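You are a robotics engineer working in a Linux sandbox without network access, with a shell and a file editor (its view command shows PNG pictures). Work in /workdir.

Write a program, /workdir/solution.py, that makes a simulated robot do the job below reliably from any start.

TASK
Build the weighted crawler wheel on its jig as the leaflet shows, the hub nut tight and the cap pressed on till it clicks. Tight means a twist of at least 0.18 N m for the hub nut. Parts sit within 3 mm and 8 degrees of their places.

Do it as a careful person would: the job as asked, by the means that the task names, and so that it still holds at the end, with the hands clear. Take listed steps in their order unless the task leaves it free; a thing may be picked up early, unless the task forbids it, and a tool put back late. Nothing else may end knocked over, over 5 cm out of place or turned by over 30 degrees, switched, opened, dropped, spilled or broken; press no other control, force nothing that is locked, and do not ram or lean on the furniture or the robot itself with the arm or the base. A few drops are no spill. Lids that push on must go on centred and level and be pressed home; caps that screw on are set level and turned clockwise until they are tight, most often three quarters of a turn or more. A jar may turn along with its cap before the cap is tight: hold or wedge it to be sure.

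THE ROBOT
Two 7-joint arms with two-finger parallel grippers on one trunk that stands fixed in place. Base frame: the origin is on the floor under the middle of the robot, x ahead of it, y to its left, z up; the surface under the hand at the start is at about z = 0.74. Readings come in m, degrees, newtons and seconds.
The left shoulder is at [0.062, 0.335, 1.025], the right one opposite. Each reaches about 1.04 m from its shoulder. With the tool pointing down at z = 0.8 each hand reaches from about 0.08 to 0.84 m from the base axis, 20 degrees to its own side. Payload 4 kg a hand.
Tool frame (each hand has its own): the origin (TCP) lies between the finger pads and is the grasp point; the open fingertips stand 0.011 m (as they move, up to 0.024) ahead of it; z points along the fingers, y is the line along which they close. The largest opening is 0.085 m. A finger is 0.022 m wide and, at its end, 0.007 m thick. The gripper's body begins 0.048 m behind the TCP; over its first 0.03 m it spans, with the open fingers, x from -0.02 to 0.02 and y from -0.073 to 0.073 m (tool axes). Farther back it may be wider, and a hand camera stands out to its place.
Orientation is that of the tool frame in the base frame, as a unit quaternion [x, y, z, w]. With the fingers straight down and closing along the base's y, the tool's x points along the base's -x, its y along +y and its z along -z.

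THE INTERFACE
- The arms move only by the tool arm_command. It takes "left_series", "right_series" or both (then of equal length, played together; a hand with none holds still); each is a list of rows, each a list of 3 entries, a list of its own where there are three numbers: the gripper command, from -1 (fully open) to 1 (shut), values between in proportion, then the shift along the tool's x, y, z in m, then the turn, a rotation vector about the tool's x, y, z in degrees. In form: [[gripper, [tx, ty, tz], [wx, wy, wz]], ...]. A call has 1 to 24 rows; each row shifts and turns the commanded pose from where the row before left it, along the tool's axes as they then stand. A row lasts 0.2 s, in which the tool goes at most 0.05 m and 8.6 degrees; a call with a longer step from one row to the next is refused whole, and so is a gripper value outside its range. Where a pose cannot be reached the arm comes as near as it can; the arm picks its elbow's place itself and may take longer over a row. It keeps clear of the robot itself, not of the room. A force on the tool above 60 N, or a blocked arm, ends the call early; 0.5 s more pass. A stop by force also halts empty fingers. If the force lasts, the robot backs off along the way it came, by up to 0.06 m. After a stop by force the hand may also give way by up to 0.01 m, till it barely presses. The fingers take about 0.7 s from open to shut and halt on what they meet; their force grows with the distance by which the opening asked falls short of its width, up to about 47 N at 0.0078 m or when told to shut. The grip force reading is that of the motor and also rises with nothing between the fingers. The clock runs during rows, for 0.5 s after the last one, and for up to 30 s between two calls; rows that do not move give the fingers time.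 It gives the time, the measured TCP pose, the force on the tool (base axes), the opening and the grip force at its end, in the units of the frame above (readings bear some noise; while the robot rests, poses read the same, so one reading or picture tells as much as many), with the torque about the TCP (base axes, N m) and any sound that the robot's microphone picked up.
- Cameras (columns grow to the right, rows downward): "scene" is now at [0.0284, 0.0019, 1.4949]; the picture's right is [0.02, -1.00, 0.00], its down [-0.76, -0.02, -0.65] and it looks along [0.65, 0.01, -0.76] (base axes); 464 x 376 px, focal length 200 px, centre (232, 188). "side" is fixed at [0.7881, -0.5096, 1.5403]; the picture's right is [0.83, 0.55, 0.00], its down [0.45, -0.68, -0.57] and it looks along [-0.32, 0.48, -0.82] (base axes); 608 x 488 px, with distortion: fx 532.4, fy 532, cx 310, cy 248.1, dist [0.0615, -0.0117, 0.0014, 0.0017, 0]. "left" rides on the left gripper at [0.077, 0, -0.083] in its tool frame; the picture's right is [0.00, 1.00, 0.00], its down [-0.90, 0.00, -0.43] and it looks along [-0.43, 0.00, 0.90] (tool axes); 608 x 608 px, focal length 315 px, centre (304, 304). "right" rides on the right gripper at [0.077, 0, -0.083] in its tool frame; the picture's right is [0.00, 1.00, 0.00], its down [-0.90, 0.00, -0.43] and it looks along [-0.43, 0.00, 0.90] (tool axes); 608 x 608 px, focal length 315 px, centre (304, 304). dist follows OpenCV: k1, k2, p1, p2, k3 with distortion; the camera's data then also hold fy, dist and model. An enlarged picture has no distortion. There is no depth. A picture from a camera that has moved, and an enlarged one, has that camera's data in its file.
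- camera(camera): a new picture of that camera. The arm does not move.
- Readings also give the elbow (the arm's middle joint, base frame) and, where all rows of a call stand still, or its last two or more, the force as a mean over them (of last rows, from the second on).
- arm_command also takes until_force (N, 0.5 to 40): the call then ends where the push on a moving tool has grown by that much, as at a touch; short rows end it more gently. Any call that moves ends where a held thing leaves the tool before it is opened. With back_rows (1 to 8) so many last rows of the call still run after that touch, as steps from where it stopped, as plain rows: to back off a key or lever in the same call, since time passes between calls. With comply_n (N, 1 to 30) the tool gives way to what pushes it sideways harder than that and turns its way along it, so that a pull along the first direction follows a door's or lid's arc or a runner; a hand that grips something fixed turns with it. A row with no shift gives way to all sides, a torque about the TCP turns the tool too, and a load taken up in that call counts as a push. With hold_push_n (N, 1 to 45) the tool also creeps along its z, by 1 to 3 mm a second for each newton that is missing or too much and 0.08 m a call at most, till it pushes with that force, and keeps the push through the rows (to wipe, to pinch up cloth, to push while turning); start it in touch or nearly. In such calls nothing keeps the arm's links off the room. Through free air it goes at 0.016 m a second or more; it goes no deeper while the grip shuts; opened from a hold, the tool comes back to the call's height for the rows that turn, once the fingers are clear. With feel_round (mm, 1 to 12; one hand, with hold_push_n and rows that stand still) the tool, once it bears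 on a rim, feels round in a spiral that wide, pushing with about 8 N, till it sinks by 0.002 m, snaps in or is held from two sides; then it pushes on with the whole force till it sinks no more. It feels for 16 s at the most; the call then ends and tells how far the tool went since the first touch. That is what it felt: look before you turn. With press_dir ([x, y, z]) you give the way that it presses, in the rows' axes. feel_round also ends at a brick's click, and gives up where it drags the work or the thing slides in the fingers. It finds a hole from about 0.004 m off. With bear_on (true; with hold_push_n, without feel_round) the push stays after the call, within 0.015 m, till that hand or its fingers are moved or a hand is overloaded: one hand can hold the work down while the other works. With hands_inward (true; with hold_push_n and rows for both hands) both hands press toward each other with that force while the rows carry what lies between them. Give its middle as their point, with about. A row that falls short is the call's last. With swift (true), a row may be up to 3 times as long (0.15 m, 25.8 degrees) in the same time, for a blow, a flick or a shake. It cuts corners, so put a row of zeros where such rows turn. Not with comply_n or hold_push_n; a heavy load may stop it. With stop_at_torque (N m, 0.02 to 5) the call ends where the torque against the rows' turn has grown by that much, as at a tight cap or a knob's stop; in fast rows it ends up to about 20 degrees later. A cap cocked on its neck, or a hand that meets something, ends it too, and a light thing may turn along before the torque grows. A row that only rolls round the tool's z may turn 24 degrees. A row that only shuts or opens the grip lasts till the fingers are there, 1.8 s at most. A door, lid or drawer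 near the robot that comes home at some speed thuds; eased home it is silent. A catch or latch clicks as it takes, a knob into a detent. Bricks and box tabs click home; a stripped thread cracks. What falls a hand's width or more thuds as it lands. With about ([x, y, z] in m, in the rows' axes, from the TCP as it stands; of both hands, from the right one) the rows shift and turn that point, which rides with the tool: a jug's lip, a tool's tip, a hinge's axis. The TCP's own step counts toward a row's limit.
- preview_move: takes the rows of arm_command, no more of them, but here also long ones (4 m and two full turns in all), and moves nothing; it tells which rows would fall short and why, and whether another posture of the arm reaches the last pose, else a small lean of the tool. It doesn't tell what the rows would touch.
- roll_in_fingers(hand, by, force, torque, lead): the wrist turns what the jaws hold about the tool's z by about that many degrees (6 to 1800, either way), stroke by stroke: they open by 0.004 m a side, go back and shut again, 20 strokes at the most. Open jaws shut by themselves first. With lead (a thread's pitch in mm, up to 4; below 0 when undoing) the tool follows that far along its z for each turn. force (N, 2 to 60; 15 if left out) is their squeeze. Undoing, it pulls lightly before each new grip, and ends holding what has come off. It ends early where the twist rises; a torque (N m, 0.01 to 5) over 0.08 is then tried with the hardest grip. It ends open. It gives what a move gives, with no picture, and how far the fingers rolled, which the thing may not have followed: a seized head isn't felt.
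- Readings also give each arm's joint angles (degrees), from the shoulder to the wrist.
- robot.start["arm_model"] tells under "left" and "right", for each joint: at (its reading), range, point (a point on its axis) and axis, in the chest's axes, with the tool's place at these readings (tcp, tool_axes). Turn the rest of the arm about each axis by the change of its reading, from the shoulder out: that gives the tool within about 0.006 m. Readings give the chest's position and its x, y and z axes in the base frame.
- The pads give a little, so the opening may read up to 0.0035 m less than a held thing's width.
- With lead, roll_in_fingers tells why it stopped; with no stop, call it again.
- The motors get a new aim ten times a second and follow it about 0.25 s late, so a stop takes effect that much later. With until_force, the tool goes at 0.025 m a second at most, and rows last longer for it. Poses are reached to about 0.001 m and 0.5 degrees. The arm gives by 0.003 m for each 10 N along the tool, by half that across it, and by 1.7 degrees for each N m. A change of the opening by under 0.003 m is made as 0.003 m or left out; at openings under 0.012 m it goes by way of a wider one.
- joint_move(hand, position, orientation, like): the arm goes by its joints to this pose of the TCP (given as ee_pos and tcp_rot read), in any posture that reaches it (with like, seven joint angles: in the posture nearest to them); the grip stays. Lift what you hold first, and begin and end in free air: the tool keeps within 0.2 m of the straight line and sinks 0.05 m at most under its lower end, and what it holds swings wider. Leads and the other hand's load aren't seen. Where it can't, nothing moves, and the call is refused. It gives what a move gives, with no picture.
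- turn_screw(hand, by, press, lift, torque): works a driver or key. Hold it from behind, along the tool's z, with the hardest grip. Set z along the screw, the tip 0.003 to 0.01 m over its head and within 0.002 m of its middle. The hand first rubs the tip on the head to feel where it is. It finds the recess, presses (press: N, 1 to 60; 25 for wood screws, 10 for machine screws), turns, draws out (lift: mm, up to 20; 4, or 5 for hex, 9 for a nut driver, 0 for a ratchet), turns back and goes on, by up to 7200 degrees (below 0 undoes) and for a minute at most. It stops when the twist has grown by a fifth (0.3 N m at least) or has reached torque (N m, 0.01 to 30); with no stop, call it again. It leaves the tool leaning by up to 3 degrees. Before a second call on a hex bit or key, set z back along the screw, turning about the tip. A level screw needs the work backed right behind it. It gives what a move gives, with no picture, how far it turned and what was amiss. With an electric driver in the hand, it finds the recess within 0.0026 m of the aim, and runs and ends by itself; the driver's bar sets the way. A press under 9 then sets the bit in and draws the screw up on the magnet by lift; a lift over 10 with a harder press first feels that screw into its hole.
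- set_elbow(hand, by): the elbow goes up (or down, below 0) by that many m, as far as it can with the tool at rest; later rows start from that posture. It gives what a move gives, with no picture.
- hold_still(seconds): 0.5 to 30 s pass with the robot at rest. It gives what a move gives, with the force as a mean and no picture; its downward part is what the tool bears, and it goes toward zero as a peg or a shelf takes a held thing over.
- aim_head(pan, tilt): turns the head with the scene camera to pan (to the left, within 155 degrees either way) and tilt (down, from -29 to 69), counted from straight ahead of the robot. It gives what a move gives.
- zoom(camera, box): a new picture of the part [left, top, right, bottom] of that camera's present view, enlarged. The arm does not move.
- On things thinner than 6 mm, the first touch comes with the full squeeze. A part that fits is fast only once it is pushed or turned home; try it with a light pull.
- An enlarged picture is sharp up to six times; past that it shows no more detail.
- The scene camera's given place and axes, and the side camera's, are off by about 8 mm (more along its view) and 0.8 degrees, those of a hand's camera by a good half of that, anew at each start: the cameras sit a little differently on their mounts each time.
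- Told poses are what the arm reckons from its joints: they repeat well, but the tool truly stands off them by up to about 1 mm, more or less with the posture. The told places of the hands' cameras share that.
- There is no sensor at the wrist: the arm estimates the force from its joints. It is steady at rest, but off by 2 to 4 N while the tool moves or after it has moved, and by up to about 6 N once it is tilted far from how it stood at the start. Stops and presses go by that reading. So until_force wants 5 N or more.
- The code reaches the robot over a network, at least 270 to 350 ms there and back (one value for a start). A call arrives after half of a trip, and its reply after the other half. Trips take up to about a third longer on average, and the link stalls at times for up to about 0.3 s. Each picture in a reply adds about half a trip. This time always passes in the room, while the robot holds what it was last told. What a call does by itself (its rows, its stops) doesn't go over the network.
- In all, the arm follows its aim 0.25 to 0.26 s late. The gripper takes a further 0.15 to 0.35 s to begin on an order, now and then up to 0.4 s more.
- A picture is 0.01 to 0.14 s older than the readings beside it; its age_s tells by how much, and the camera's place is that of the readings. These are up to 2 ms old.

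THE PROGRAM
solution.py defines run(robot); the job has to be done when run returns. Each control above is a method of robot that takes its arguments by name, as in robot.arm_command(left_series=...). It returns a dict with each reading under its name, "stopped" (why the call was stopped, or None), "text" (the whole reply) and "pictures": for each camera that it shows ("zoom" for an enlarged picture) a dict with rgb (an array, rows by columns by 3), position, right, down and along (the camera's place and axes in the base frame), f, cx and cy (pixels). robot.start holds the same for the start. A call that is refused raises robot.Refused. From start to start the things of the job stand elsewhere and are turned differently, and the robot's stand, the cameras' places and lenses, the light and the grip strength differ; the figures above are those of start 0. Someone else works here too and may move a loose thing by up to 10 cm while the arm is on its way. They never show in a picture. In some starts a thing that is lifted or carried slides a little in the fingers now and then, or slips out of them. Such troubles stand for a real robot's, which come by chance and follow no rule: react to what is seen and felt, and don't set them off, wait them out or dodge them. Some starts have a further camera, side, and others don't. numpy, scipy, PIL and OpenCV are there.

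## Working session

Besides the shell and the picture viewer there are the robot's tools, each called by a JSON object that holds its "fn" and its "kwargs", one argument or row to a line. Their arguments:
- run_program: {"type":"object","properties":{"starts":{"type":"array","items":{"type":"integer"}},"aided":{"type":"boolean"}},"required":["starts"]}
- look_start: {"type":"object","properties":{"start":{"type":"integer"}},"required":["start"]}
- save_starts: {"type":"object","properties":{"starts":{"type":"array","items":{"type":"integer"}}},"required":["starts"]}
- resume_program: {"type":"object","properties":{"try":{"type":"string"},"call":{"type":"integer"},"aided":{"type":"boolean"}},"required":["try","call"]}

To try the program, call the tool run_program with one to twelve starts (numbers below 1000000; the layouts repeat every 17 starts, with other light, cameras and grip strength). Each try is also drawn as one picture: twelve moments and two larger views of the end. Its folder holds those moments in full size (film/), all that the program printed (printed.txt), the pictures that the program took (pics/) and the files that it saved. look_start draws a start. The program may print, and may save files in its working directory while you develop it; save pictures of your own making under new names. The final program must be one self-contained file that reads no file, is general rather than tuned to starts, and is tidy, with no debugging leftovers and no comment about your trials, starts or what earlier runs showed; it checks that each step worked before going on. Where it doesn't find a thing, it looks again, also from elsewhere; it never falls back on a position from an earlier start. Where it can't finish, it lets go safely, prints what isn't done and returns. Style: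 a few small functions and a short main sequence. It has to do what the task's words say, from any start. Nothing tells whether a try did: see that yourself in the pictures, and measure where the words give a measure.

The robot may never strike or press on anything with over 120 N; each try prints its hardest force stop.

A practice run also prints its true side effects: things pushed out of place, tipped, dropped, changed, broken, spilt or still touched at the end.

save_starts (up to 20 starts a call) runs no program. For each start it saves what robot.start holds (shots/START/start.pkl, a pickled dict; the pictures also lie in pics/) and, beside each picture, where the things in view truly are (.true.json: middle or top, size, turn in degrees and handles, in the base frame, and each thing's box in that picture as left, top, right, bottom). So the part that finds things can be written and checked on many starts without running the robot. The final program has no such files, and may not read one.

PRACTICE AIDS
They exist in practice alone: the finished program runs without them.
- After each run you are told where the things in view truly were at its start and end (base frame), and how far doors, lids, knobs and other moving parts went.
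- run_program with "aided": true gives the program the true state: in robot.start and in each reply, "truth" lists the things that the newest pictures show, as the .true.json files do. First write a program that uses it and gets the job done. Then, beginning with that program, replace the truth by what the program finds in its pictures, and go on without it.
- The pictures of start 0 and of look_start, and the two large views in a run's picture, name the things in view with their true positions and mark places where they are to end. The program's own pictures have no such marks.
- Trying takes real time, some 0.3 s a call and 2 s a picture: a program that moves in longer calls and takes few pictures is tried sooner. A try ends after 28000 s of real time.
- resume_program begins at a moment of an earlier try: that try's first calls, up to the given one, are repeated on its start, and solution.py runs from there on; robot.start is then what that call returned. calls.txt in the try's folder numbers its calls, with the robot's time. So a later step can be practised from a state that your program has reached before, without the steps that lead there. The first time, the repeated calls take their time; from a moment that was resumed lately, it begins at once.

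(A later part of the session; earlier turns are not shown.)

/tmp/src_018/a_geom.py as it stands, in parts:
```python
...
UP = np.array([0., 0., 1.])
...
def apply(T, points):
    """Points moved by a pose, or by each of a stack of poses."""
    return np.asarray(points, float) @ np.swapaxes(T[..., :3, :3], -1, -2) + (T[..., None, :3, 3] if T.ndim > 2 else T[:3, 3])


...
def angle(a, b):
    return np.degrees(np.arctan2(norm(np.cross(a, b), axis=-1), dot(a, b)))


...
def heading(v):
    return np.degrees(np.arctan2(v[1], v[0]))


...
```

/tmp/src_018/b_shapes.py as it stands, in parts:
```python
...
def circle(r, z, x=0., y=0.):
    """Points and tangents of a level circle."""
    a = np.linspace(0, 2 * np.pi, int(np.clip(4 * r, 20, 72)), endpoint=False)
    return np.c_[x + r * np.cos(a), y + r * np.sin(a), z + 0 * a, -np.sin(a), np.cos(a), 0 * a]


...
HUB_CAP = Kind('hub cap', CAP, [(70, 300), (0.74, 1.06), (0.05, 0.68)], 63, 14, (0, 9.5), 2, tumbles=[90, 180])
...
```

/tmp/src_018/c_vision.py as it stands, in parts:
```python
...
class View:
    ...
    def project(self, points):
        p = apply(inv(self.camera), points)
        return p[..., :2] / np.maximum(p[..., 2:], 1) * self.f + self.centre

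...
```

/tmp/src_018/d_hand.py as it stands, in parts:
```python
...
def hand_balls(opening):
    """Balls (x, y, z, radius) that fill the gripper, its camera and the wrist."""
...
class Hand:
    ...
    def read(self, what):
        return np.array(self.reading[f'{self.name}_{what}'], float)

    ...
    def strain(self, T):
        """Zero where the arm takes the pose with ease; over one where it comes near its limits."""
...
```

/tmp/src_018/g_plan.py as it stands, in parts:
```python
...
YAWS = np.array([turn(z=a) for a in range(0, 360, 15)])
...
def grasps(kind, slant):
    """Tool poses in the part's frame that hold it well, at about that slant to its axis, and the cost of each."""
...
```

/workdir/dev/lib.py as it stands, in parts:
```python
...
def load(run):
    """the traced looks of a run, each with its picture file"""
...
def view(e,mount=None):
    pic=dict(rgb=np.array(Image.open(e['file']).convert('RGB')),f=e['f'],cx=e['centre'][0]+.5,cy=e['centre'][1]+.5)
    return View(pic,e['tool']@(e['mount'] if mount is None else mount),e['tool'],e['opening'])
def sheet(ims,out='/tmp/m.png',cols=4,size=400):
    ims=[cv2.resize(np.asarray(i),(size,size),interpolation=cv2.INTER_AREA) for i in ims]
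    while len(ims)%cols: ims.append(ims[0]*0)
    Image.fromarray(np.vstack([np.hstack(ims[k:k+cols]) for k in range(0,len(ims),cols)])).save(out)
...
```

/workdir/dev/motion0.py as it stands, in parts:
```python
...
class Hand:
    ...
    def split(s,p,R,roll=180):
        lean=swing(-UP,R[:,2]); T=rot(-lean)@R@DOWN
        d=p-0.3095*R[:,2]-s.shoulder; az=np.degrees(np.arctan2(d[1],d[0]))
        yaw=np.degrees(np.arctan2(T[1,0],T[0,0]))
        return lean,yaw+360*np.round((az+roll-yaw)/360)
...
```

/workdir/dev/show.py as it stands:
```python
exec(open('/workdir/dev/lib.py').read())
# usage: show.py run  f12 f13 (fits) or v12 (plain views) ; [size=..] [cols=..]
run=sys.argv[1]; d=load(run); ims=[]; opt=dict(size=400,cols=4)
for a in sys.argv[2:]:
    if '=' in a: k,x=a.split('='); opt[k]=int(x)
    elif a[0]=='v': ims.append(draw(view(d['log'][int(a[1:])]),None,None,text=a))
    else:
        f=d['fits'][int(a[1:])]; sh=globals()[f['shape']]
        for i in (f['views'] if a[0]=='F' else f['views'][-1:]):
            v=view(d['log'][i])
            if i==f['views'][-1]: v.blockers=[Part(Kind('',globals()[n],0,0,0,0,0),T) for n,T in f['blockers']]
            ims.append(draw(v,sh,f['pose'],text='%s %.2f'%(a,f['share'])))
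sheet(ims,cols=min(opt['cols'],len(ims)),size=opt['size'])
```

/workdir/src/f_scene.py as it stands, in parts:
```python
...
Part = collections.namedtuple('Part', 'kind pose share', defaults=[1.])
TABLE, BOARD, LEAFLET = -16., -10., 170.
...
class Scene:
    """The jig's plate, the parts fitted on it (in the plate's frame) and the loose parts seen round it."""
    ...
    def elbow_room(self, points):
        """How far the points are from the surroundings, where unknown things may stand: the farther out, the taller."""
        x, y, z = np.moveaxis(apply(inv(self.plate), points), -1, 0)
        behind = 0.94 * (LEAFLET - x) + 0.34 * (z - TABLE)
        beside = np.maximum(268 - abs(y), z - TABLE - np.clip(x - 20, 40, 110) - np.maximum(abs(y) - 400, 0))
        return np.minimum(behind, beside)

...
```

View /workdir/runs/018_start43/film/10_1129s.png

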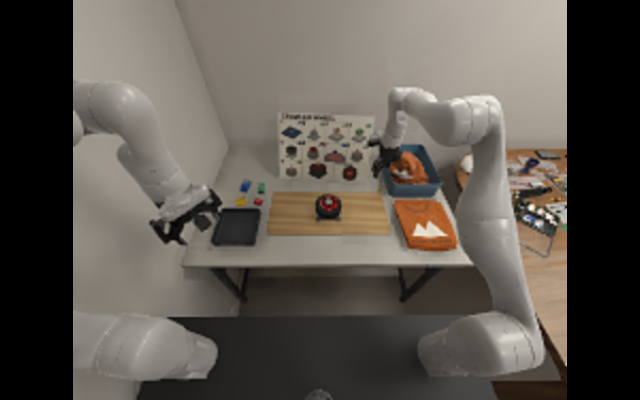

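```bash
cd /workdir; python3 dev/show.py 018_start43 v128 v130 v131 v132 v139 v140 v148 v171 size=400 cols=4; cat runs/018_start43/printed.txt | head -40; python3 - <<'E'
import json,glob
for f in glob.glob('/workdir/shots/9/pics/*scene.true.json'):
    for t in json.load(open(f))['things']: print(t)
E
```

```text
Trying again: stopped in row 1 (right hand): the force on the tool passed its limit at 60 N (the readings are from after the stop); the commanded pose is now the measured one.
Trying again: the right hand fell short.
Trying again: the right hand fell short.
Trying again: the right hand fell short.
Trying again: the right hand fell short.
The wheel is built.
{'name': 'inner rim', 'centre': [0.427, -0.048, 0.777], 'size': [0.072, 0.072, 0.067], 'yaw': -73.0, 'tilt': 6, 'foot_top_z': [0.739, 0.815], 'box': [219, 220, 239, 239]}
{'name': 'brass weight', 'centre': [0.488, 0.102, 0.757], 'size': [0.012, 0.012, 0.022], 'yaw': 32.0, 'tilt': 0, 'foot_top_z': [0.746, 0.768]}
{'name': 'brass weight', 'centre': [0.672, -0.085, 0.757], 'size': [0.012, 0.012, 0.022], 'yaw': -178.0, 'tilt': 0, 'foot_top_z': [0.746, 0.768]}
{'name': 'brass weight', 'centre': [0.654, -0.261, 0.757], 'size': [0.012, 0.012, 0.022], 'yaw': -157.0, 'tilt': 0, 'foot_top_z': [0.746, 0.768]}
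{'name': 'brass weight', 'centre': [0.526, 0.029, 0.757], 'size': [0.012, 0.012, 0.022], 'yaw': -126.0, 'tilt': 0, 'foot_top_z': [0.746, 0.768]}
{'name': 'green lock ring', 'centre': [0.505, 0.165, 0.753], 'size': [0.059, 0.059, 0.014], 'yaw': -90.0, 'tilt': 0, 'foot_top_z': [0.746, 0.76], 'box': [162, 210, 179, 225]}
{'name': 'crawler tyre', 'centre': [0.615, 0.11, 0.768], 'size': [0.108, 0.108, 0.044], 'yaw': -90.0, 'tilt': 0, 'foot_top_z': [0.746, 0.79], 'box': [170, 178, 199, 205]}
{'name': 'outer rim', 'centre': [0.592, -0.217, 0.757], 'size': [0.072, 0.072, 0.022], 'yaw': 94.0, 'tilt': 0, 'foot_top_z': [0.746, 0.768], 'box': [256, 180, 274, 195]}
{'name': 'hub washer', 'centre': [0.43, 0.157, 0.743], 'size': [0.02, 0.019, 0.007], 'yaw': -179.0, 'tilt': 0, 'foot_top_z': [0.74, 0.747]}
{'name': 'hub nut', 'centre': [0.69, -0.005, 0.747], 'size': [0.026, 0.026, 0.011], 'yaw': -17.0, 'tilt': 8, 'foot_top_z': [0.739, 0.754]}
{'name': 'hub cap', 'centre': [0.688, -0.288, 0.746], 'size': [0.014, 0.014, 0.012], 'yaw': 114.0, 'tilt': 0, 'foot_top_z': [0.74, 0.752]}
{'name': 'caddy', 'centre': [0.482, 0.317, 0.757], 'size': [0.16, 0.16, 0.035], 'yaw': -90.0, 'tilt': 0, 'foot_top_z': [0.74, 0.775], 'box': [99, 205, 153, 252]}
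{'name': 'transponder', 'centre': [0.615, 0.26, 0.748], 'size': [0.034, 0.026, 0.017], 'yaw': -102.0, 'tilt': 0, 'foot_top_z': [0.74, 0.757], 'box': [143, 194, 153, 202]}
{'name': 'wheel jig', 'centre': [0.565, -0.045, 0.755], 'size': [0.09, 0.09, 0.018], 'yaw': -90.0, 'tilt': 0, 'foot_top_z': [0.746, 0.763], 'box': [212, 189, 237, 210]}
{'name': 'stopwatch', 'centre': [0.621, 0.337, 0.748], 'size': [0.048, 0.052, 0.017], 'yaw': -82.0, 'tilt': 0, 'foot_top_z': [0.74, 0.757], 'box': [122, 194, 136, 205]}
{'name': 'wheel kit board', 'centre': [0.565, -0.045, 0.745], 'size': [0.5, 0.224, 0.01], 'yaw': -90.0, 'tilt': 0, 'foot_top_z': [0.74, 0.75], 'box': [160, 173, 292, 233]}
```

View /tmp/m.png

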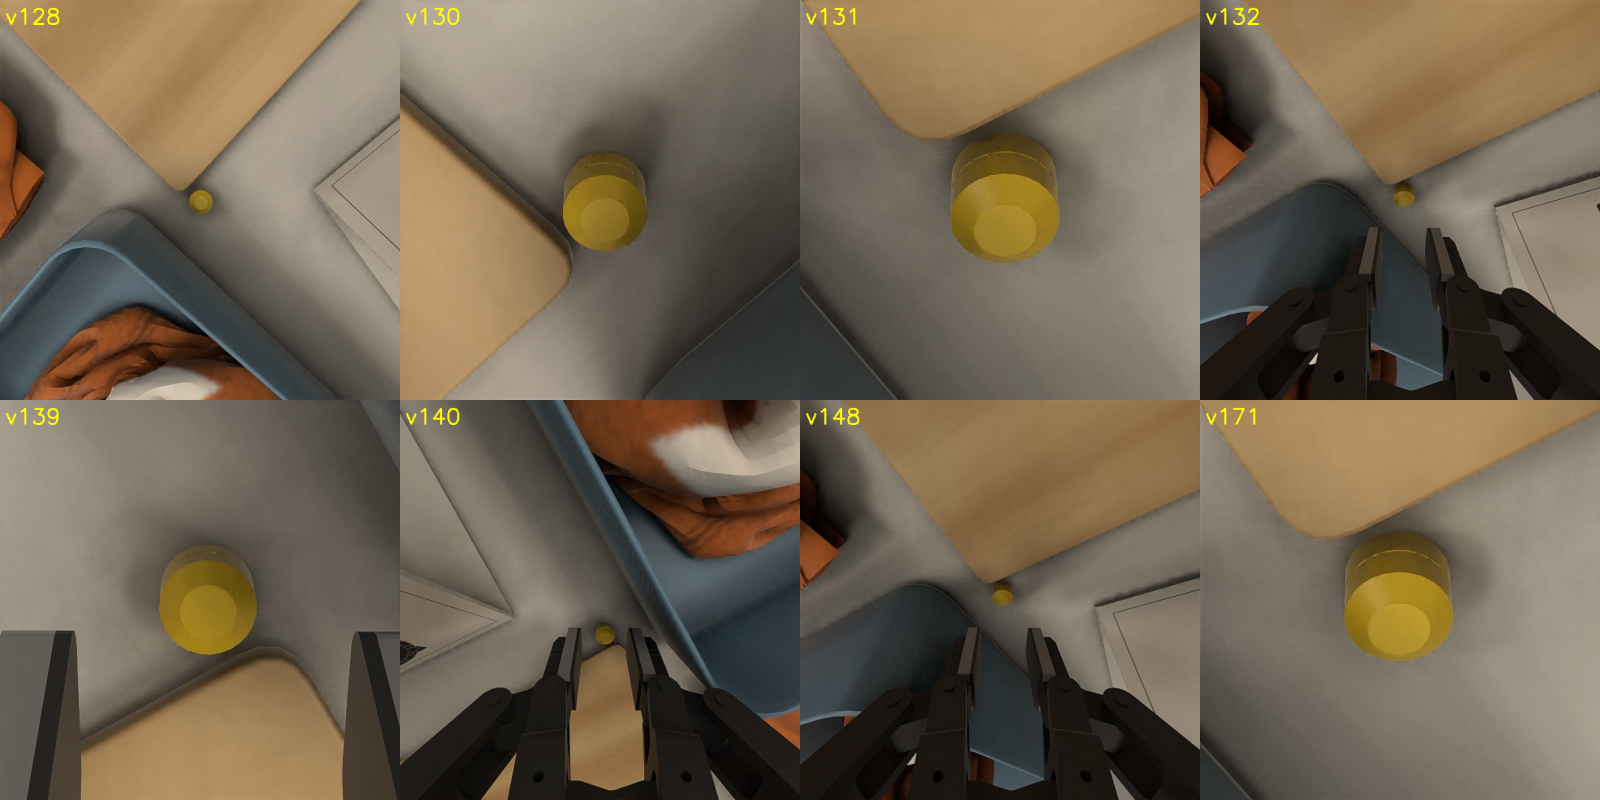

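```bash
cd /workdir; cat > /tmp/t4.py <<'E'
exec(open('/workdir/dev/lib.py').read())
d=load('018_start43')
e=d['log'][132]; plate=e['plate']
print(plate)
sc=Scene(plate)
for i in (132,140,148,156,164):
    e=d['log'][i]; b=hand_balls(26); p=apply(e['tool'],b[:,:3]); s=sc.elbow_room(p)-b[:,3]
    for k in np.argsort(s)[:3]: print(i,b[k],apply(inv(plate),p[k]),round(s[k],1))
# triangulate basket rim : show views
for i in (128,132,140): print(i,d['log'][i]['file'])
E
python3 /tmp/t4.py; ls runs | tr '\n' ' '; grep -l "force on the tool passed\|fell short" runs/*/printed.txt runs/*/trace.txt 2>/dev/null
```

```text
[[  1.     0.     0.   565.03]
 [ -0.     1.     0.   -45.6 ]
 [  0.     0.     1.   755.47]
 [  0.     0.     0.     1.  ]]
132 [  0.   -23.   -12.99  12.  ] [ 107.91 -260.73   61.  ] -4.7
132 [  0.   -33.   -29.99  19.  ] [  98.94 -267.04   77.4 ] -4.5
132 [ -5.   -25.    11.01   2.5 ] [ 116.65 -268.19   39.25] -2.7
140 [  0.    33.   -29.99  19.  ] [ 100.63 -265.42   76.04] -7.6
140 [  0.    23.   -12.99  12.  ] [ 109.77 -259.29   59.67] -3.3
140 [ 5.   25.   11.01  2.5 ] [ 118.68 -266.97   38.07] -1.5
148 [  0.   -33.   -29.99  19.  ] [ 101.39 -266.34   75.54] -8.9
148 [  0.   -23.   -12.99  12.  ] [ 110.39 -260.18   59.1 ] -4.2
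148 [ -5.   -25.    11.01   2.5 ] [ 119.27 -267.85   37.48] -2.3
156 [  0.    33.   -29.99  19.  ] [ 101.14 -265.05   74.66] -9.5
156 [  0.    23.   -12.99  12.  ] [ 110.36 -258.98   58.32] -3.0
156 [ 5.   25.   11.01  2.5 ] [ 119.53 -266.76   36.86] -1.3
164 [  0.   -33.   -29.99  19.  ] [ 100.92 -265.58   74.48] -9.4
164 [  0.   -23.   -12.99  12.  ] [ 109.99 -259.41   58.09] -3.4
164 [ -5.   -25.    11.01   2.5 ] [ 118.88 -267.04   36.46] -1.5
128 /workdir/runs/018_start43/pics/476_zoom.png
132 /workdir/runs/018_start43/pics/486_right.png
140 /workdir/runs/018_start43/pics/507_right.png
002_start0 003_start0 004_start0 005_start0 006_start0 006_start14 006_start5 007_start14 007_start17 007_start18 007_start19 007_start20 007_start21 007_start22 007_start23 007_start24 007_start25 007_start26 007_start27 008_start14 008_start25 009_start14 009_start25 010_start28 010_start29 010_start30 010_start31 010_start32 010_start33 010_start34 010_start35 010_start36 010_start37 010_start38 010_start40 011_start28 011_start29 011_start31 011_start34 011_start36 011_start40 012_start34 013_start28 013_start29 013_start35 013_start36 013_start37 013_start40 014_start36 015_start25 015_start26 015_start30 015_start32 015_start33 015_start38 016_start25 016_start26 016_start30 016_start32 016_start33 016_start38 017_start25 017_start32 017_start33 017_start38 018_start41 018_start42 018_start43 018_start44 018_start45 018_start46 018_start47 018_start48 018_start49 runs/008_start14/printed.txt
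runs/010_start31/printed.txt
runs/010_start32/printed.txt
runs/010_start33/printed.txt
runs/010_start36/printed.txt
runs/011_start28/printed.txt
runs/011_start36/printed.txt
runs/013_start40/printed.txt
runs/015_start33/printed.txt
runs/016_start32/printed.txt
runs/018_start43/printed.txt
runs/008_start14/trace.txt
runs/010_start30/trace.txt
runs/010_start31/trace.txt
runs/010_start32/trace.txt
runs/010_start33/trace.txt
runs/010_start35/trace.txt
runs/010_start36/trace.txt
runs/010_start40/trace.txt
runs/011_start28/trace.txt
runs/011_start36/trace.txt
runs/013_start40/trace.txt
runs/015_start33/trace.txt
runs/016_start32/trace.txt
runs/018_start43/trace.txt
```

```bash
cd /workdir; for r in 007_start26 015_start26 016_start26; do echo $r; grep -A3 "PICK hub cap" runs/$r/trace.txt | cut -c1-200; done; for r in 013_start40 015_start33 016_start32 011_start36 011_start28; do echo $r; grep -B3 "force on the tool passed\|fell short" runs/$r/trace.txt | cut -c1-230 | head -12; done; python3 - <<'E'
import json,glob,numpy as np
for n in range(17):
    best={}
    for f in glob.glob(f'/workdir/shots/{n}/pics/*.true.json'):
        for t in json.load(open(f))['things']: best[(t['name'],tuple(t['centre']))]=t
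    T=list(best.values()); jig=[t for t in T if t['name']=='wheel jig'][0]['centre']
    s=[]
    for t in T:
        d=(np.array(t['centre'])-jig)*1000
        if t['name'] in ('inner rim','brass weight','green lock ring','crawler tyre','outer rim','hub washer','hub nut','hub cap') and (abs(d[1])>205): s.append('%s(%.0f,%.0f)'%(t['name'].split()[-1],d[0],d[1]))
    print(n,s)
E
```

```text
007_start26
015_start26
PICK hub cap right t=1561 cost 9.9 lean 8/8/8 held [-3.88  0.   30.53] stretch 648/618 roll 64/54 goal [-0.  0. 63.]
     [r t=1565] grip 26.0   F [-0.6 -2.  -0.2] p [ 700.8 -282.2  859. ] w 26.4
   fit#97 pick CAP v[204, 205] share 0.71 at [ 688.02 -288.66  746.54] tilt 0.1 d [ 0.3  -0.09  0.12] r [-0.03 -0.14  0.  ]
     [r t=1577] {'until_force': 12}   F [-0.1  1.3  0.9] p [ 688.1 -287.7  771.2] w 26.4
--
PICK hub cap left t=1652 cost 1.7 lean 0/0/0 held [ 0.   -0.   26.48] stretch 689/644 roll 145/52 goal [ 0.  0. 63.]
     [l t=1655] grip 26.0   F [-0.8  0.5 -1.8] p [ 586.3 -122.6  858.9] w 26.4
   fit#101 pick CAP v[216, 217] share 0.93 at [ 581.97 -112.59  752.31] tilt 0.4 d [-0.06  0.15  0.19] r [-0.26 -0.27  0.  ]
     [l t=1660] {'until_force': 12}   F [-2.3 -0.6  2.4] p [ 581.7 -112.5  773.2] w 26.4
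016_start26
PICK hub cap right t=1463 cost 9.3 lean 8/8/8 held [ 3.88  0.   30.53] stretch 636/567 roll 258/53 goal [ 0.  0. 63.]
     [r t=1467] grip 26.0   F [0.4 1.9 0.1] p [ 700.5 -281.7  859.7] w 26.0
   fit#265 pick CAP v[195, 196] share 0.94 at [ 687.66 -288.51  746.69] tilt 0.3 d [-0.23 -0.03  0.12] r [ 0.16 -0.11  0.  ]
     [r t=1475] {'until_force': 12}   F [-1.1  0.   0.6] p [ 687.9 -287.4  771.6] w 26.0
--
PICK hub cap right t=1516 cost 7.8 lean 8/8/8 held [-5.24 -0.   30.3 ] stretch 664/561 roll 230/54 goal [ 0.  0. 63.]
     [r t=1518] grip 26.0   F [-1.1 -2.2 -1.2] p [ 702.8 -282.5  858.9] w 26.4
   fit#269 pick CAP v[203, 204] share 0.93 at [ 689.94 -288.67  746.74] tilt 0.3 d [0.21 0.17 0.27] r [ 0.06 -0.2  -0.  ]
     [r t=1526] {'until_force': 12}   F [-0.5 -1.  -0.1] p [ 694.1 -279.6  769.5] w 26.4
--
PICK hub cap left t=1598 cost 1.5 lean 0/0/0 held [ 0.   -0.   26.48] stretch 686/644 roll 144/52 goal [-0.  0. 63.]
     [l t=1601] grip 26.0   F [-1.4  0.7 -1.1] p [588.2 -88.6 889.6] w 26.4
   fit#285 pick CAP v[213, 214] share 0.91 at [587.01 -91.84 810.14] tilt 0.3 d [ 0.41 -0.16  0.2 ] r [-0.09 -0.19  0.  ]
     [l t=1606] {'until_force': 12}   F [ 0.  -1.7  2.1] p [586.2 -91.5 829.8] w 26.4
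013_start40
   LOAD  [-0.    0.   -0.01] [ 0.01 -0.16  0.  ] true-est [1.1  0.15 0.64]
     [r t=1290] {'until_force': 9}   F [-0.9 -1.9  7.4] p [615.9  52.9 852.7] w 14.0
   GAP 4.7 JAM
!! TROUBLE the right hand fell short
015_start33
   fit#55 locate INNER v[219] share 0.73 at [614.34 103.53 788.67] tilt 0.0 d [-0.05 -0.01  0.01] r [-0.   -0.01  0.16]
   fit#56 check_load WEIGHT v[220] share 0.46 at [595.56 103.62 794.43] tilt 0.2 d [ 0.03 -0.   -0.02] r [ 0.04  0.06 -0.  ]
   LOAD  [ 0.03 -0.   -0.02] [ 0.04  0.06 -0.  ] true-est [ 0.45 -1.37 -0.57]
!! TROUBLE the left hand fell short
!! TROUBLE the left hand fell short
--
   fit#64 locate INNER v[232] share 0.72 at [614.27 103.74 788.67] tilt 0.0 d [ 0.08 -0.02  0.01] r [-0.   -0.01  0.21]
   fit#65 check_load WEIGHT v[233] share 0.55 at [595.32 103.91 794.41] tilt 0.4 d [ 0.   -0.    0.01] r [ 0.05  0.12 -0.  ]
   LOAD  [ 0.   -0.    0.01] [ 0.05  0.12 -0.  ] true-est [ 0.68 -1.09 -0.58]
!! TROUBLE the left hand fell short
!! TROUBLE the left hand fell short
016_start32
   fit#258 pick WEIGHT v[124, 125] share 0.84 at [ 644.79 -168.45  751.83] tilt 89.5 d [ 0.09  0.12 -0.27] r [-0.13 -0.24  0.11]
     [r t=874] {'until_force': 12}   F [-2.2 -1.8  0.4] p [ 658.2 -175.3  772.1] w 24.4
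     [r t=875] grip 3.0   F [-1.8 -1.5  0.7] p [ 658.3 -175.3  772.5] w 11.9
!! TROUBLE the right hand fell short
011_start36
   fit#19 check_load WEIGHT v[54] share 0.41 at [683.98 105.64 794.75] tilt 0.3 d [-0.01  0.    0.04] r [0.04 0.08 0.  ]
   fit#20 check_load WEIGHT v[54] share 0.47 at [684.75 106.1  795.21] tilt 3.8 d [ 0.12  0.28 -0.38] r [-0.3  -2.18  0.02]
   LOAD  [-0.01  0.    0.04] [0.04 0.08 0.  ] true-est [0.01 0.63 0.75]
!! TROUBLE the left hand fell short
!! TROUBLE the left hand fell short
--
   fit#28 check_load WEIGHT v[67] share 0.39 at [683.48 105.33 794.34] tilt 0.2 d [ 0.04  0.03 -0.04] r [-0.2   0.06 -0.  ]
   fit#29 check_load WEIGHT v[67] share 0.45 at [684.67 105.83 795.04] tilt 4.4 d [ 0.6  -0.11 -0.72] r [-0.03 -1.51  0.  ]
   LOAD  [ 0.04  0.03 -0.04] [-0.2   0.06 -0.  ] true-est [0.52 0.33 0.33]
!! TROUBLE the left hand fell short
!! TROUBLE the left hand fell short
--
011_start28
   fit#62 check_load WEIGHT v[112] share 0.63 at [642.46 -42.41 831.19] tilt 2.3 d [-0.04  0.07 -0.04] r [-0.03  0.16  0.  ]
   LOAD  [-0.04  0.07 -0.04] [-0.03  0.16  0.  ] true-est [-0.21 -0.66 -0.8 ]
   fit#63 locate INNER v[113] share 0.70 at [616.43 -46.5  789.02] tilt 0.0 d [-0.3  -0.01  0.01] r [-0.   0.  -0.1]
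!! TROUBLE the left hand fell short
--
   fit#70 check_load WEIGHT v[123] share 0.54 at [643.42 -41.47 831.44] tilt 2.4 d [-0.65  0.02 -0.23] r [ 0.42  0.23 -0.06]
   LOAD  [-0.65  0.02 -0.23] [ 0.42  0.23 -0.06] true-est [ 0.28  0.6  -0.59]
   fit#71 locate INNER v[124] share 0.66 at [616.5  -46.43 789.02] tilt 0.0 d [0.43 0.38 0.  ] r [-0.    0.   -0.07]
!! TROUBLE the left hand fell short
--
   fit#78 check_load WEIGHT v[134] share 0.64 at [643.49 -42.65 831.62] tilt 3.1 d [-0.34  0.25 -0.07] r [-1.36 -0.14  0.19]
   LOAD  [-0.34  0.25 -0.07] [-1.36 -0.14  0.19] true-est [ 0.1   0.59 -0.38]
0 ['weight(41,-246)', 'weight(84,-208)', 'washer(-108,-239)']
1 ['weight(40,-246)', 'weight(102,-230)', 'ring(-88,229)']
2 ['weight(-72,-247)', 'cap(67,-225)']
3 ['weight(-3,-212)', 'weight(-45,-226)', 'ring(-124,227)']
4 ['weight(-130,-236)', 'weight(-12,-219)', 'weight(97,-223)', 'ring(-84,227)']
5 ['washer(-115,-233)']
6 ['ring(-132,228)']
7 ['rim(65,-208)', 'weight(-65,-232)', 'ring(-60,210)', 'nut(-12,-224)']
8 []
9 ['weight(89,-216)', 'ring(-60,210)', 'cap(123,-243)']
10 ['ring(-60,210)']
11 ['ring(-75,226)', 'washer(1,-227)', 'cap(82,-228)']
12 ['ring(-134,222)']
13 ['ring(-127,228)']grep: runs/007_start26/trace.txt: No such file or directory
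Traceback (most recent call last):
  File "<stdin>", line 6, in <module>
IndexError: list index out of range
```

```bash
cd /workdir; python3 - <<'E'
from PIL import Image
import numpy as np,cv2,glob
ims=[]
for n in range(17):
    f=glob.glob(f'/workdir/shots/{n}/pics/*scene.png')[0]
    im=np.array(Image.open(f).convert('RGB'))[90:290,60:404]
    im=cv2.resize(im,None,fx=1.4,fy=1.4,interpolation=cv2.INTER_CUBIC); cv2.putText(im,str(n),(5,25),0,0.9,(255,255,0),2); ims.append(im)
ims+= [ims[0]*0]*3
Image.fromarray(np.vstack([np.hstack(ims[k:k+4]) for k in range(0,20,4)])).save('/tmp/m.png')
E
```

```text
(no output)
```

View /tmp/m.png

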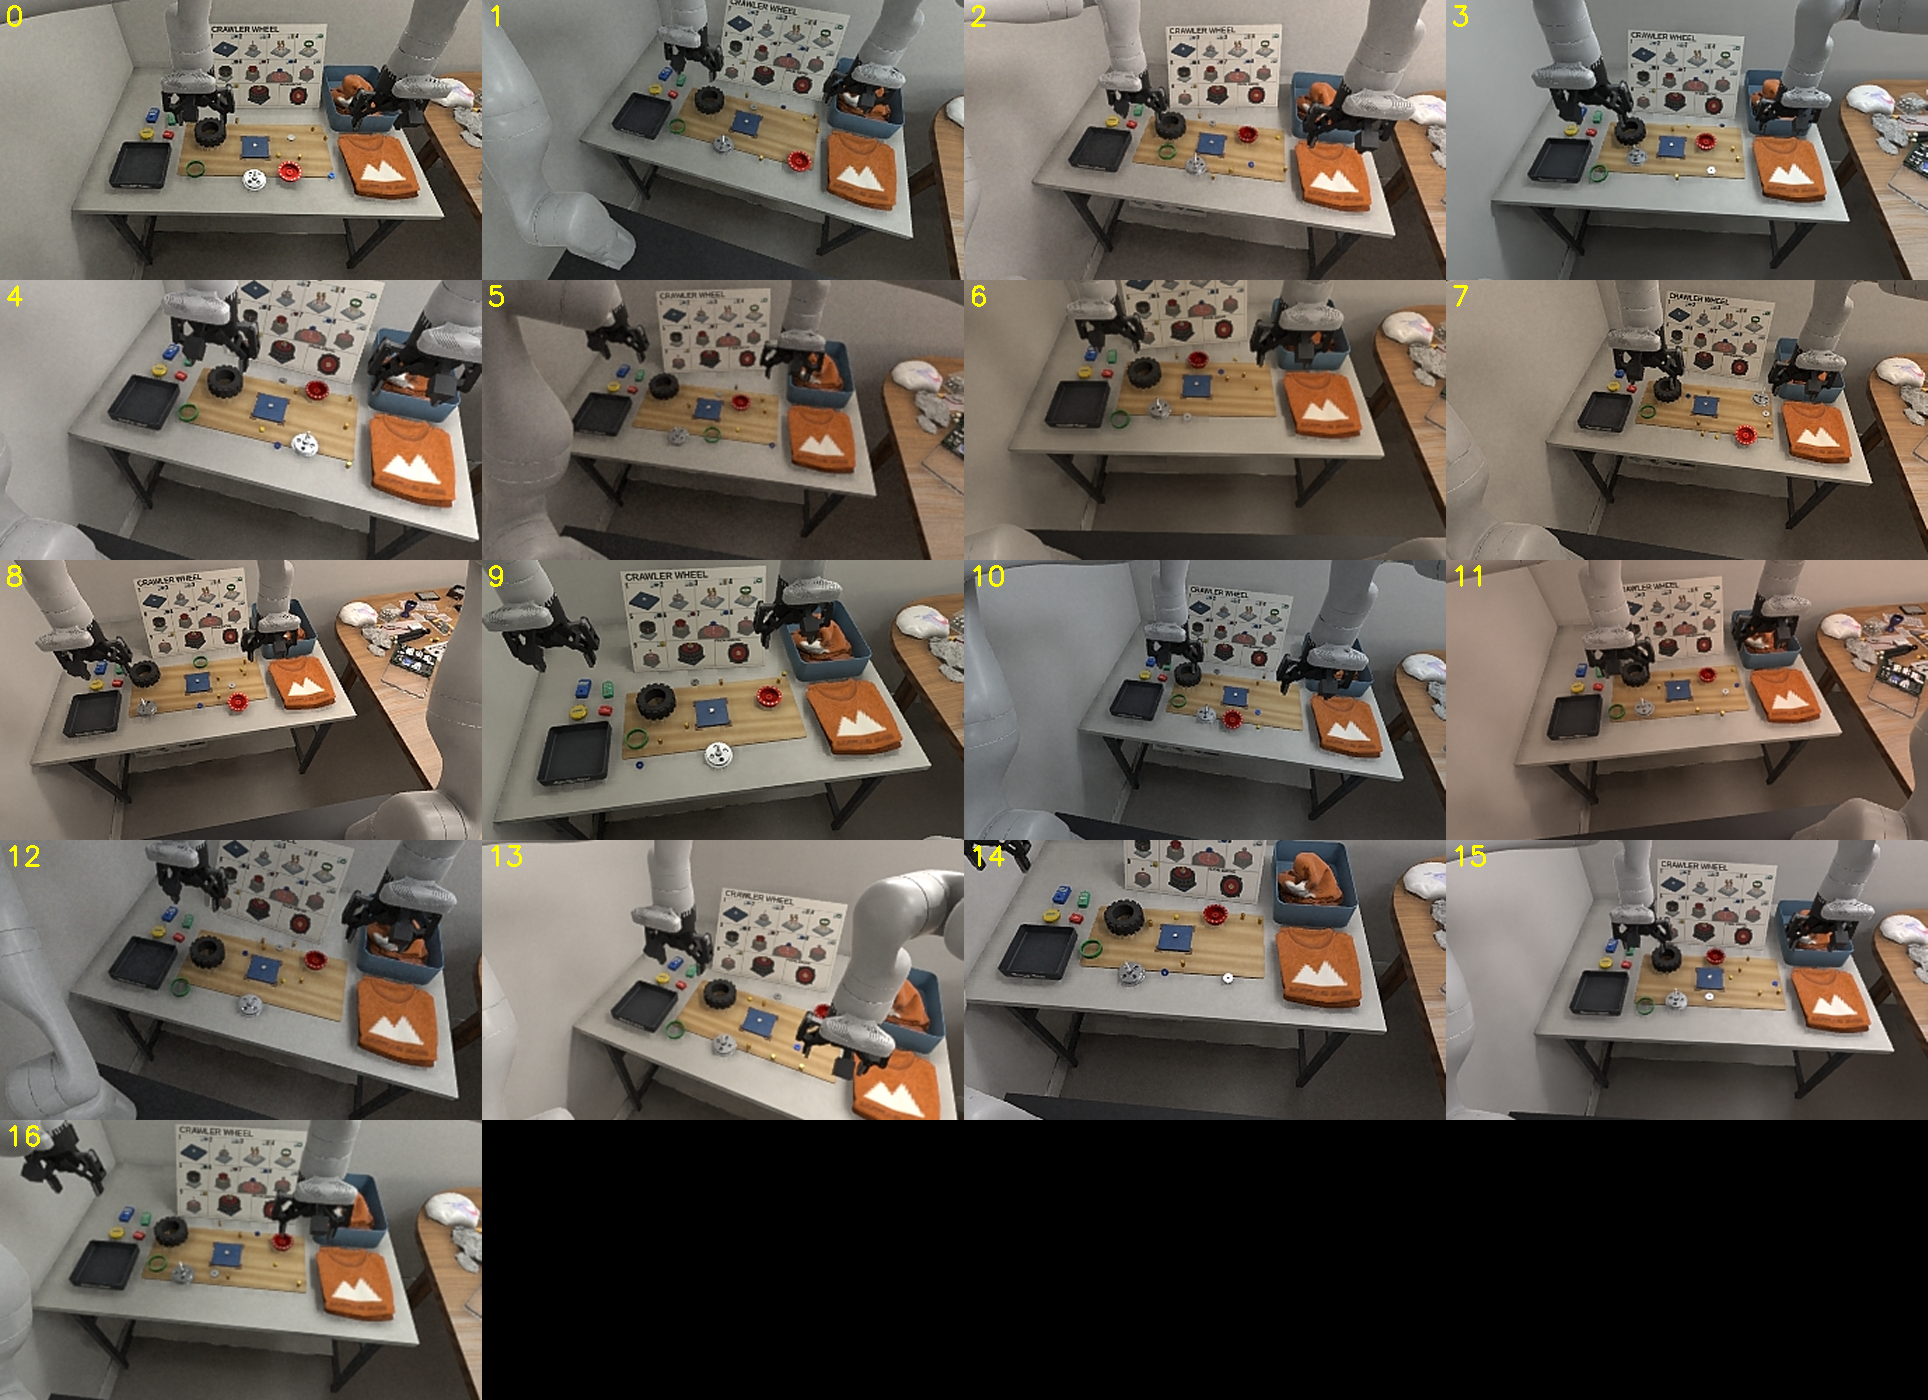

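```bash
cd /workdir; cat > /tmp/t5.py <<'E'
exec(open('/workdir/dev/lib.py').read())
d=load('018_start43')
plate=d['log'][132]['plate']
ims=[]
for i in (128,132,140,148,164,168):
    v=view(d['log'][i]); im=v.rgb.copy()
    for y,z,c in ((-268,TABLE,(255,0,0)),(-280,TABLE,(255,255,0)),(-268,TABLE+90,(0,255,0)),(-280,TABLE+90,(0,255,255)),(-280,TABLE+70,(255,0,255))):
        P=apply(plate,[[x,y,z] for x in range(40,260,5)])
        for p in v.project(P): 
            if abs(p).max()<5000: cv2.circle(im,tuple(int(a) for a in p),2,c,-1)
    ims.append(im)
sheet(ims,cols=3,size=608)
E
python3 /tmp/t5.py
```

```text
(no output)
```

View /tmp/m.png

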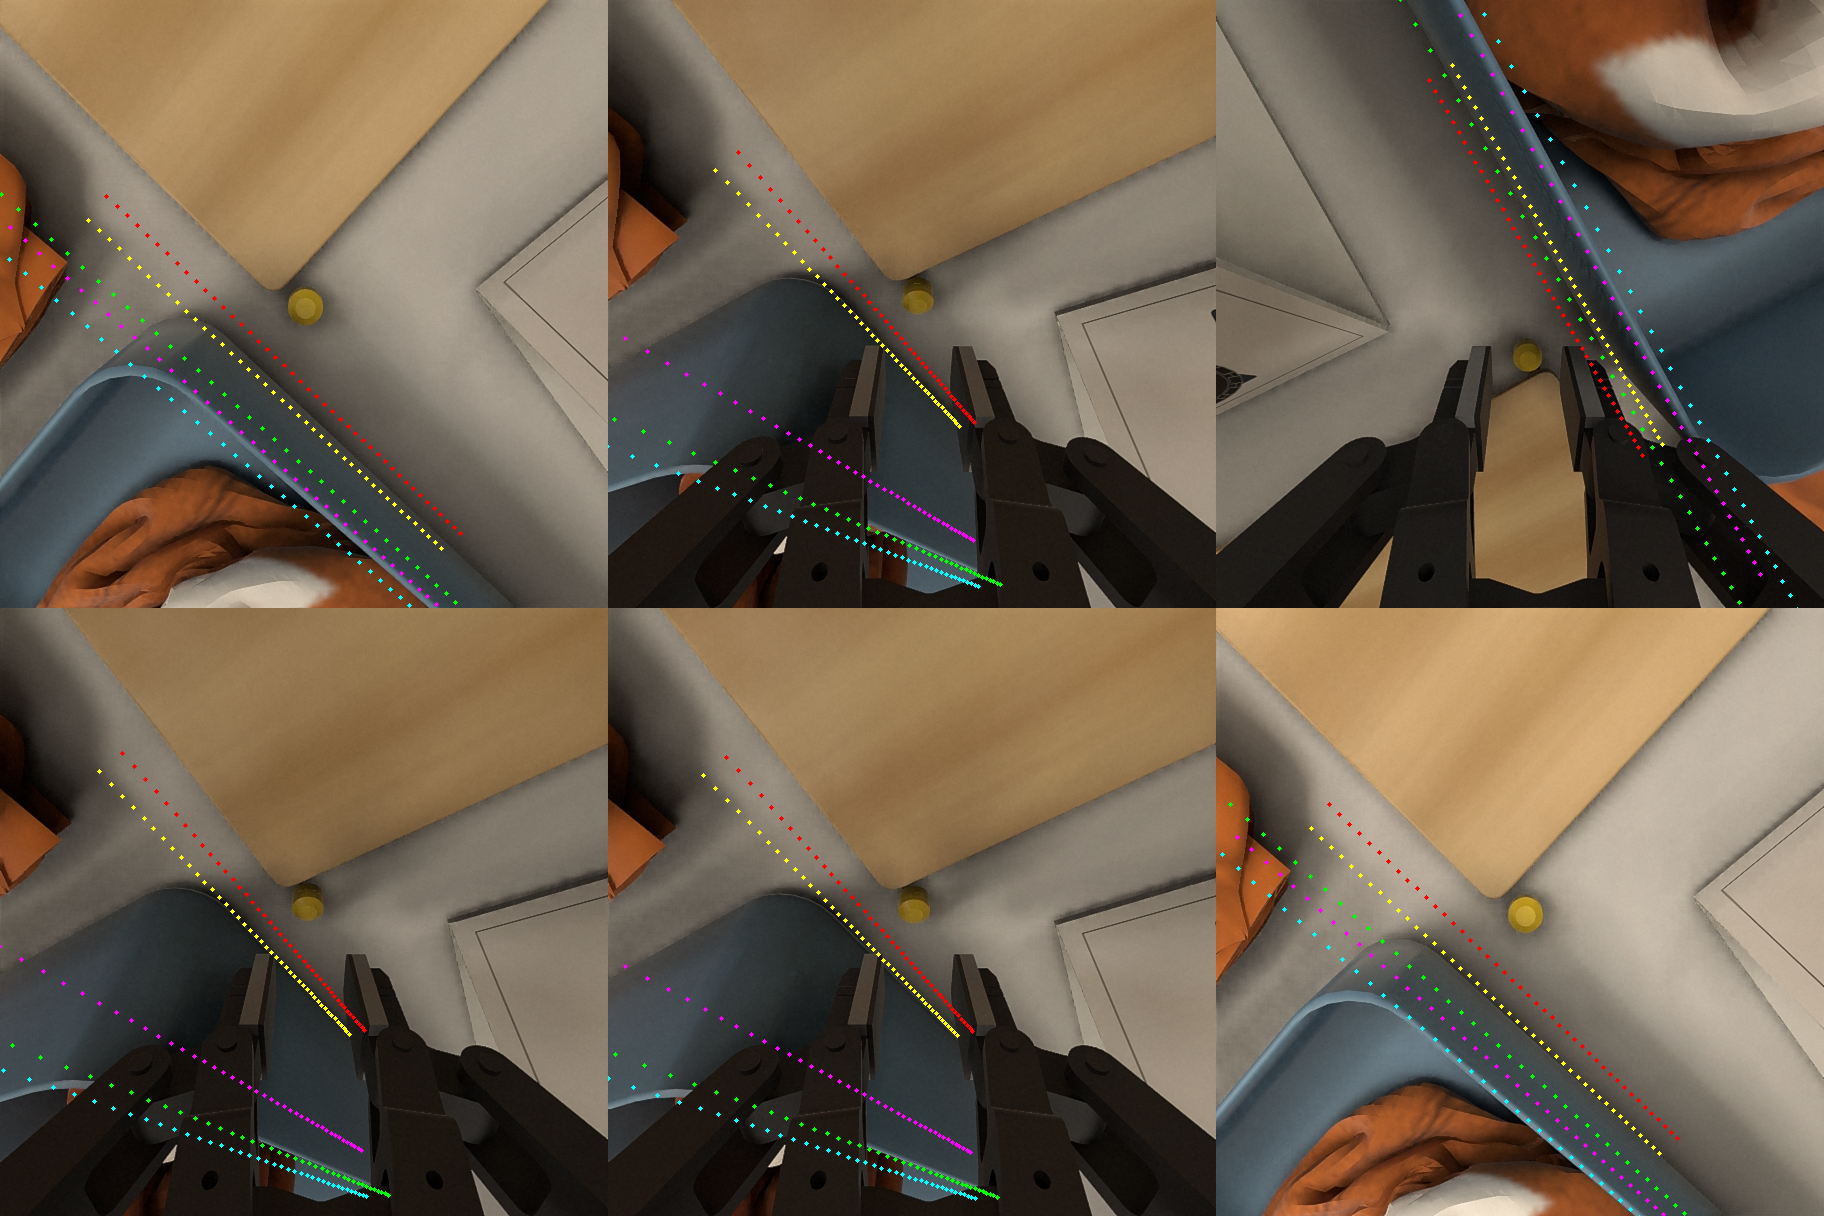

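```bash
cd /workdir; cat > /tmp/t6.py <<'E'
exec(open('/workdir/dev/lib.py').read())
d=load('018_start43')
plate=d['log'][132]['plate']
pose=[f for f in d['fits'] if f['shape']=='CAP'][0]['pose']
part=Part(HUB_CAP,pose); sc=Scene(plate,[],[part])
class R: start={'right_ee_pos':[0,0,0],'right_tcp_rot':[0,1,0,0]}
h=Hand(R,'right')
tools,own=grasps(HUB_CAP,0)
poses=pose@YAWS@tools[:,None]
b=hand_balls(26); P=apply(poses,b[:,:3])
room=(sc.room(P,part)-b[:,3]).min(-1); spare=(sc.elbow_room(P)-b[:,3]).min(-1); st=4*h.strain(poses)
risk=sc.risk(poses,26,part)
tot=own[:,None]+st+risk
rows=[]
for k,n in np.ndindex(room.shape):
    T=poses[k,n]; rows.append((tot[k,n],spare[k,n],room[k,n],own[k],st[k,n],angle(T[:3,2],-UP),heading(T[:3,1]),heading(T[:3,0]),heading(-T[:3,2]),apply(inv(pose),T[:3,3])[2]))
rows=np.array(rows)
print('tot spare room own strain lean close cam leandir z')
print(rows[np.argsort(rows[:,0])[:14]])
for lim in (-15,-10,-6,-3,0):
    r=rows[rows[:,1]>lim]; print(lim); print(r[np.argsort(r[:,0])[:4]])
E
python3 /tmp/t6.py
```

```text
tot spare room own strain lean close cam leandir z
[[   9.37  -18.18    1.94    1.81    0.     15.81 -119.97  -29.99  150.37   28.56]
 [   9.37  -18.18    1.94    1.81    0.     15.81   60.03  150.01  150.37   28.56]
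 [  10.02   -7.12    0.89    3.9     1.93   15.96  135.04 -134.91   44.31   28.56]
 [  10.39  -21.89    1.75    1.12    0.      7.81 -119.97  -29.98  150.72   27.77]
 [  10.49  -14.63    2.32    2.44    2.     23.81   60.03  149.99  150.25   28.84]
 [  10.49  -14.63    2.32    2.44    2.     23.81 -119.97  -30.01  150.25   28.84]
 [  10.81  -21.89    1.75    1.12    0.43    7.81   60.03  150.02  150.72   27.77]
 [  10.98  -18.19    1.95    3.43    0.     15.81 -119.97  -29.99  150.37   30.06]
 [  10.98  -18.19    1.95    3.43    0.     15.81   60.03  150.01  150.37   30.06]
 [  11.04  -25.95    2.62    0.      0.      0.21 -104.97  -14.96  -56.44   26.48]
 [  11.08  -24.01    2.64    1.04    0.      7.84 -104.97  -14.98  166.05   27.77]
 [  11.24  -11.28    2.61    2.93    3.51   31.81   60.03  149.98  150.19   28.59]
 [  11.24  -11.28    2.61    2.93    3.51   31.81 -119.97  -30.02  150.19   28.59]
 [  11.38  -16.69    0.32    1.99    0.     15.81   60.03  150.01  150.37   28.56]]
-15
[[  10.02   -7.12    0.89    3.9     1.93   15.96  135.04 -134.91   44.31   28.56]
 [  10.49  -14.63    2.32    2.44    2.     23.81   60.03  149.99  150.25   28.84]
 [  10.49  -14.63    2.32    2.44    2.     23.81 -119.97  -30.01  150.25   28.84]
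 [  11.24  -11.28    2.61    2.93    3.51   31.81   60.03  149.98  150.19   28.59]]
-10
[[  10.02   -7.12    0.89    3.9     1.93   15.96  135.04 -134.91   44.31   28.56]
 [  12.99   -9.78    0.88    4.54    3.5    31.81 -119.97  -30.02  150.19   28.59]
 [  12.99   -9.78    0.88    4.54    3.5    31.81   60.03  149.98  150.19   28.59]
 [  14.27   -1.31   -0.42    2.93    0.     31.79   45.03  135.01  135.1    28.59]]
-6
[[  14.27   -1.31   -0.42    2.93    0.     31.79   45.03  135.01  135.1    28.59]
 [  14.27   -1.31   -0.42    2.93    0.     31.79 -134.97  -44.99  135.1    28.59]
 [  14.4    -1.74   -0.23    5.02    0.      7.86  -14.96   75.06   73.89   30.77]
 [  14.4    -1.74   -0.23    5.02    0.      7.86  165.04 -104.94   73.89   30.77]]
-3
[[  14.27   -1.31   -0.42    2.93    0.     31.79   45.03  135.01  135.1    28.59]
 [  14.27   -1.31   -0.42    2.93    0.     31.79 -134.97  -44.99  135.1    28.59]
 [  14.4    -1.74   -0.23    5.02    0.      7.86  -14.96   75.06   73.89   30.77]
 [  14.4    -1.74   -0.23    5.02    0.      7.86  165.04 -104.94   73.89   30.77]]
0
[[  14.65    1.16   -0.22    5.83    0.      7.86  165.04 -104.94   73.89   30.77]
 [  14.65    1.16   -0.22    5.83    0.      7.86  -14.96   75.06   73.89   30.77]
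 [  14.78    8.59   -0.28    6.15    0.     15.83    0.04   90.07   89.63   31.56]
 [  14.78    8.59   -0.28    6.15    0.     15.83 -179.96  -89.93   89.63   31.56]]
```

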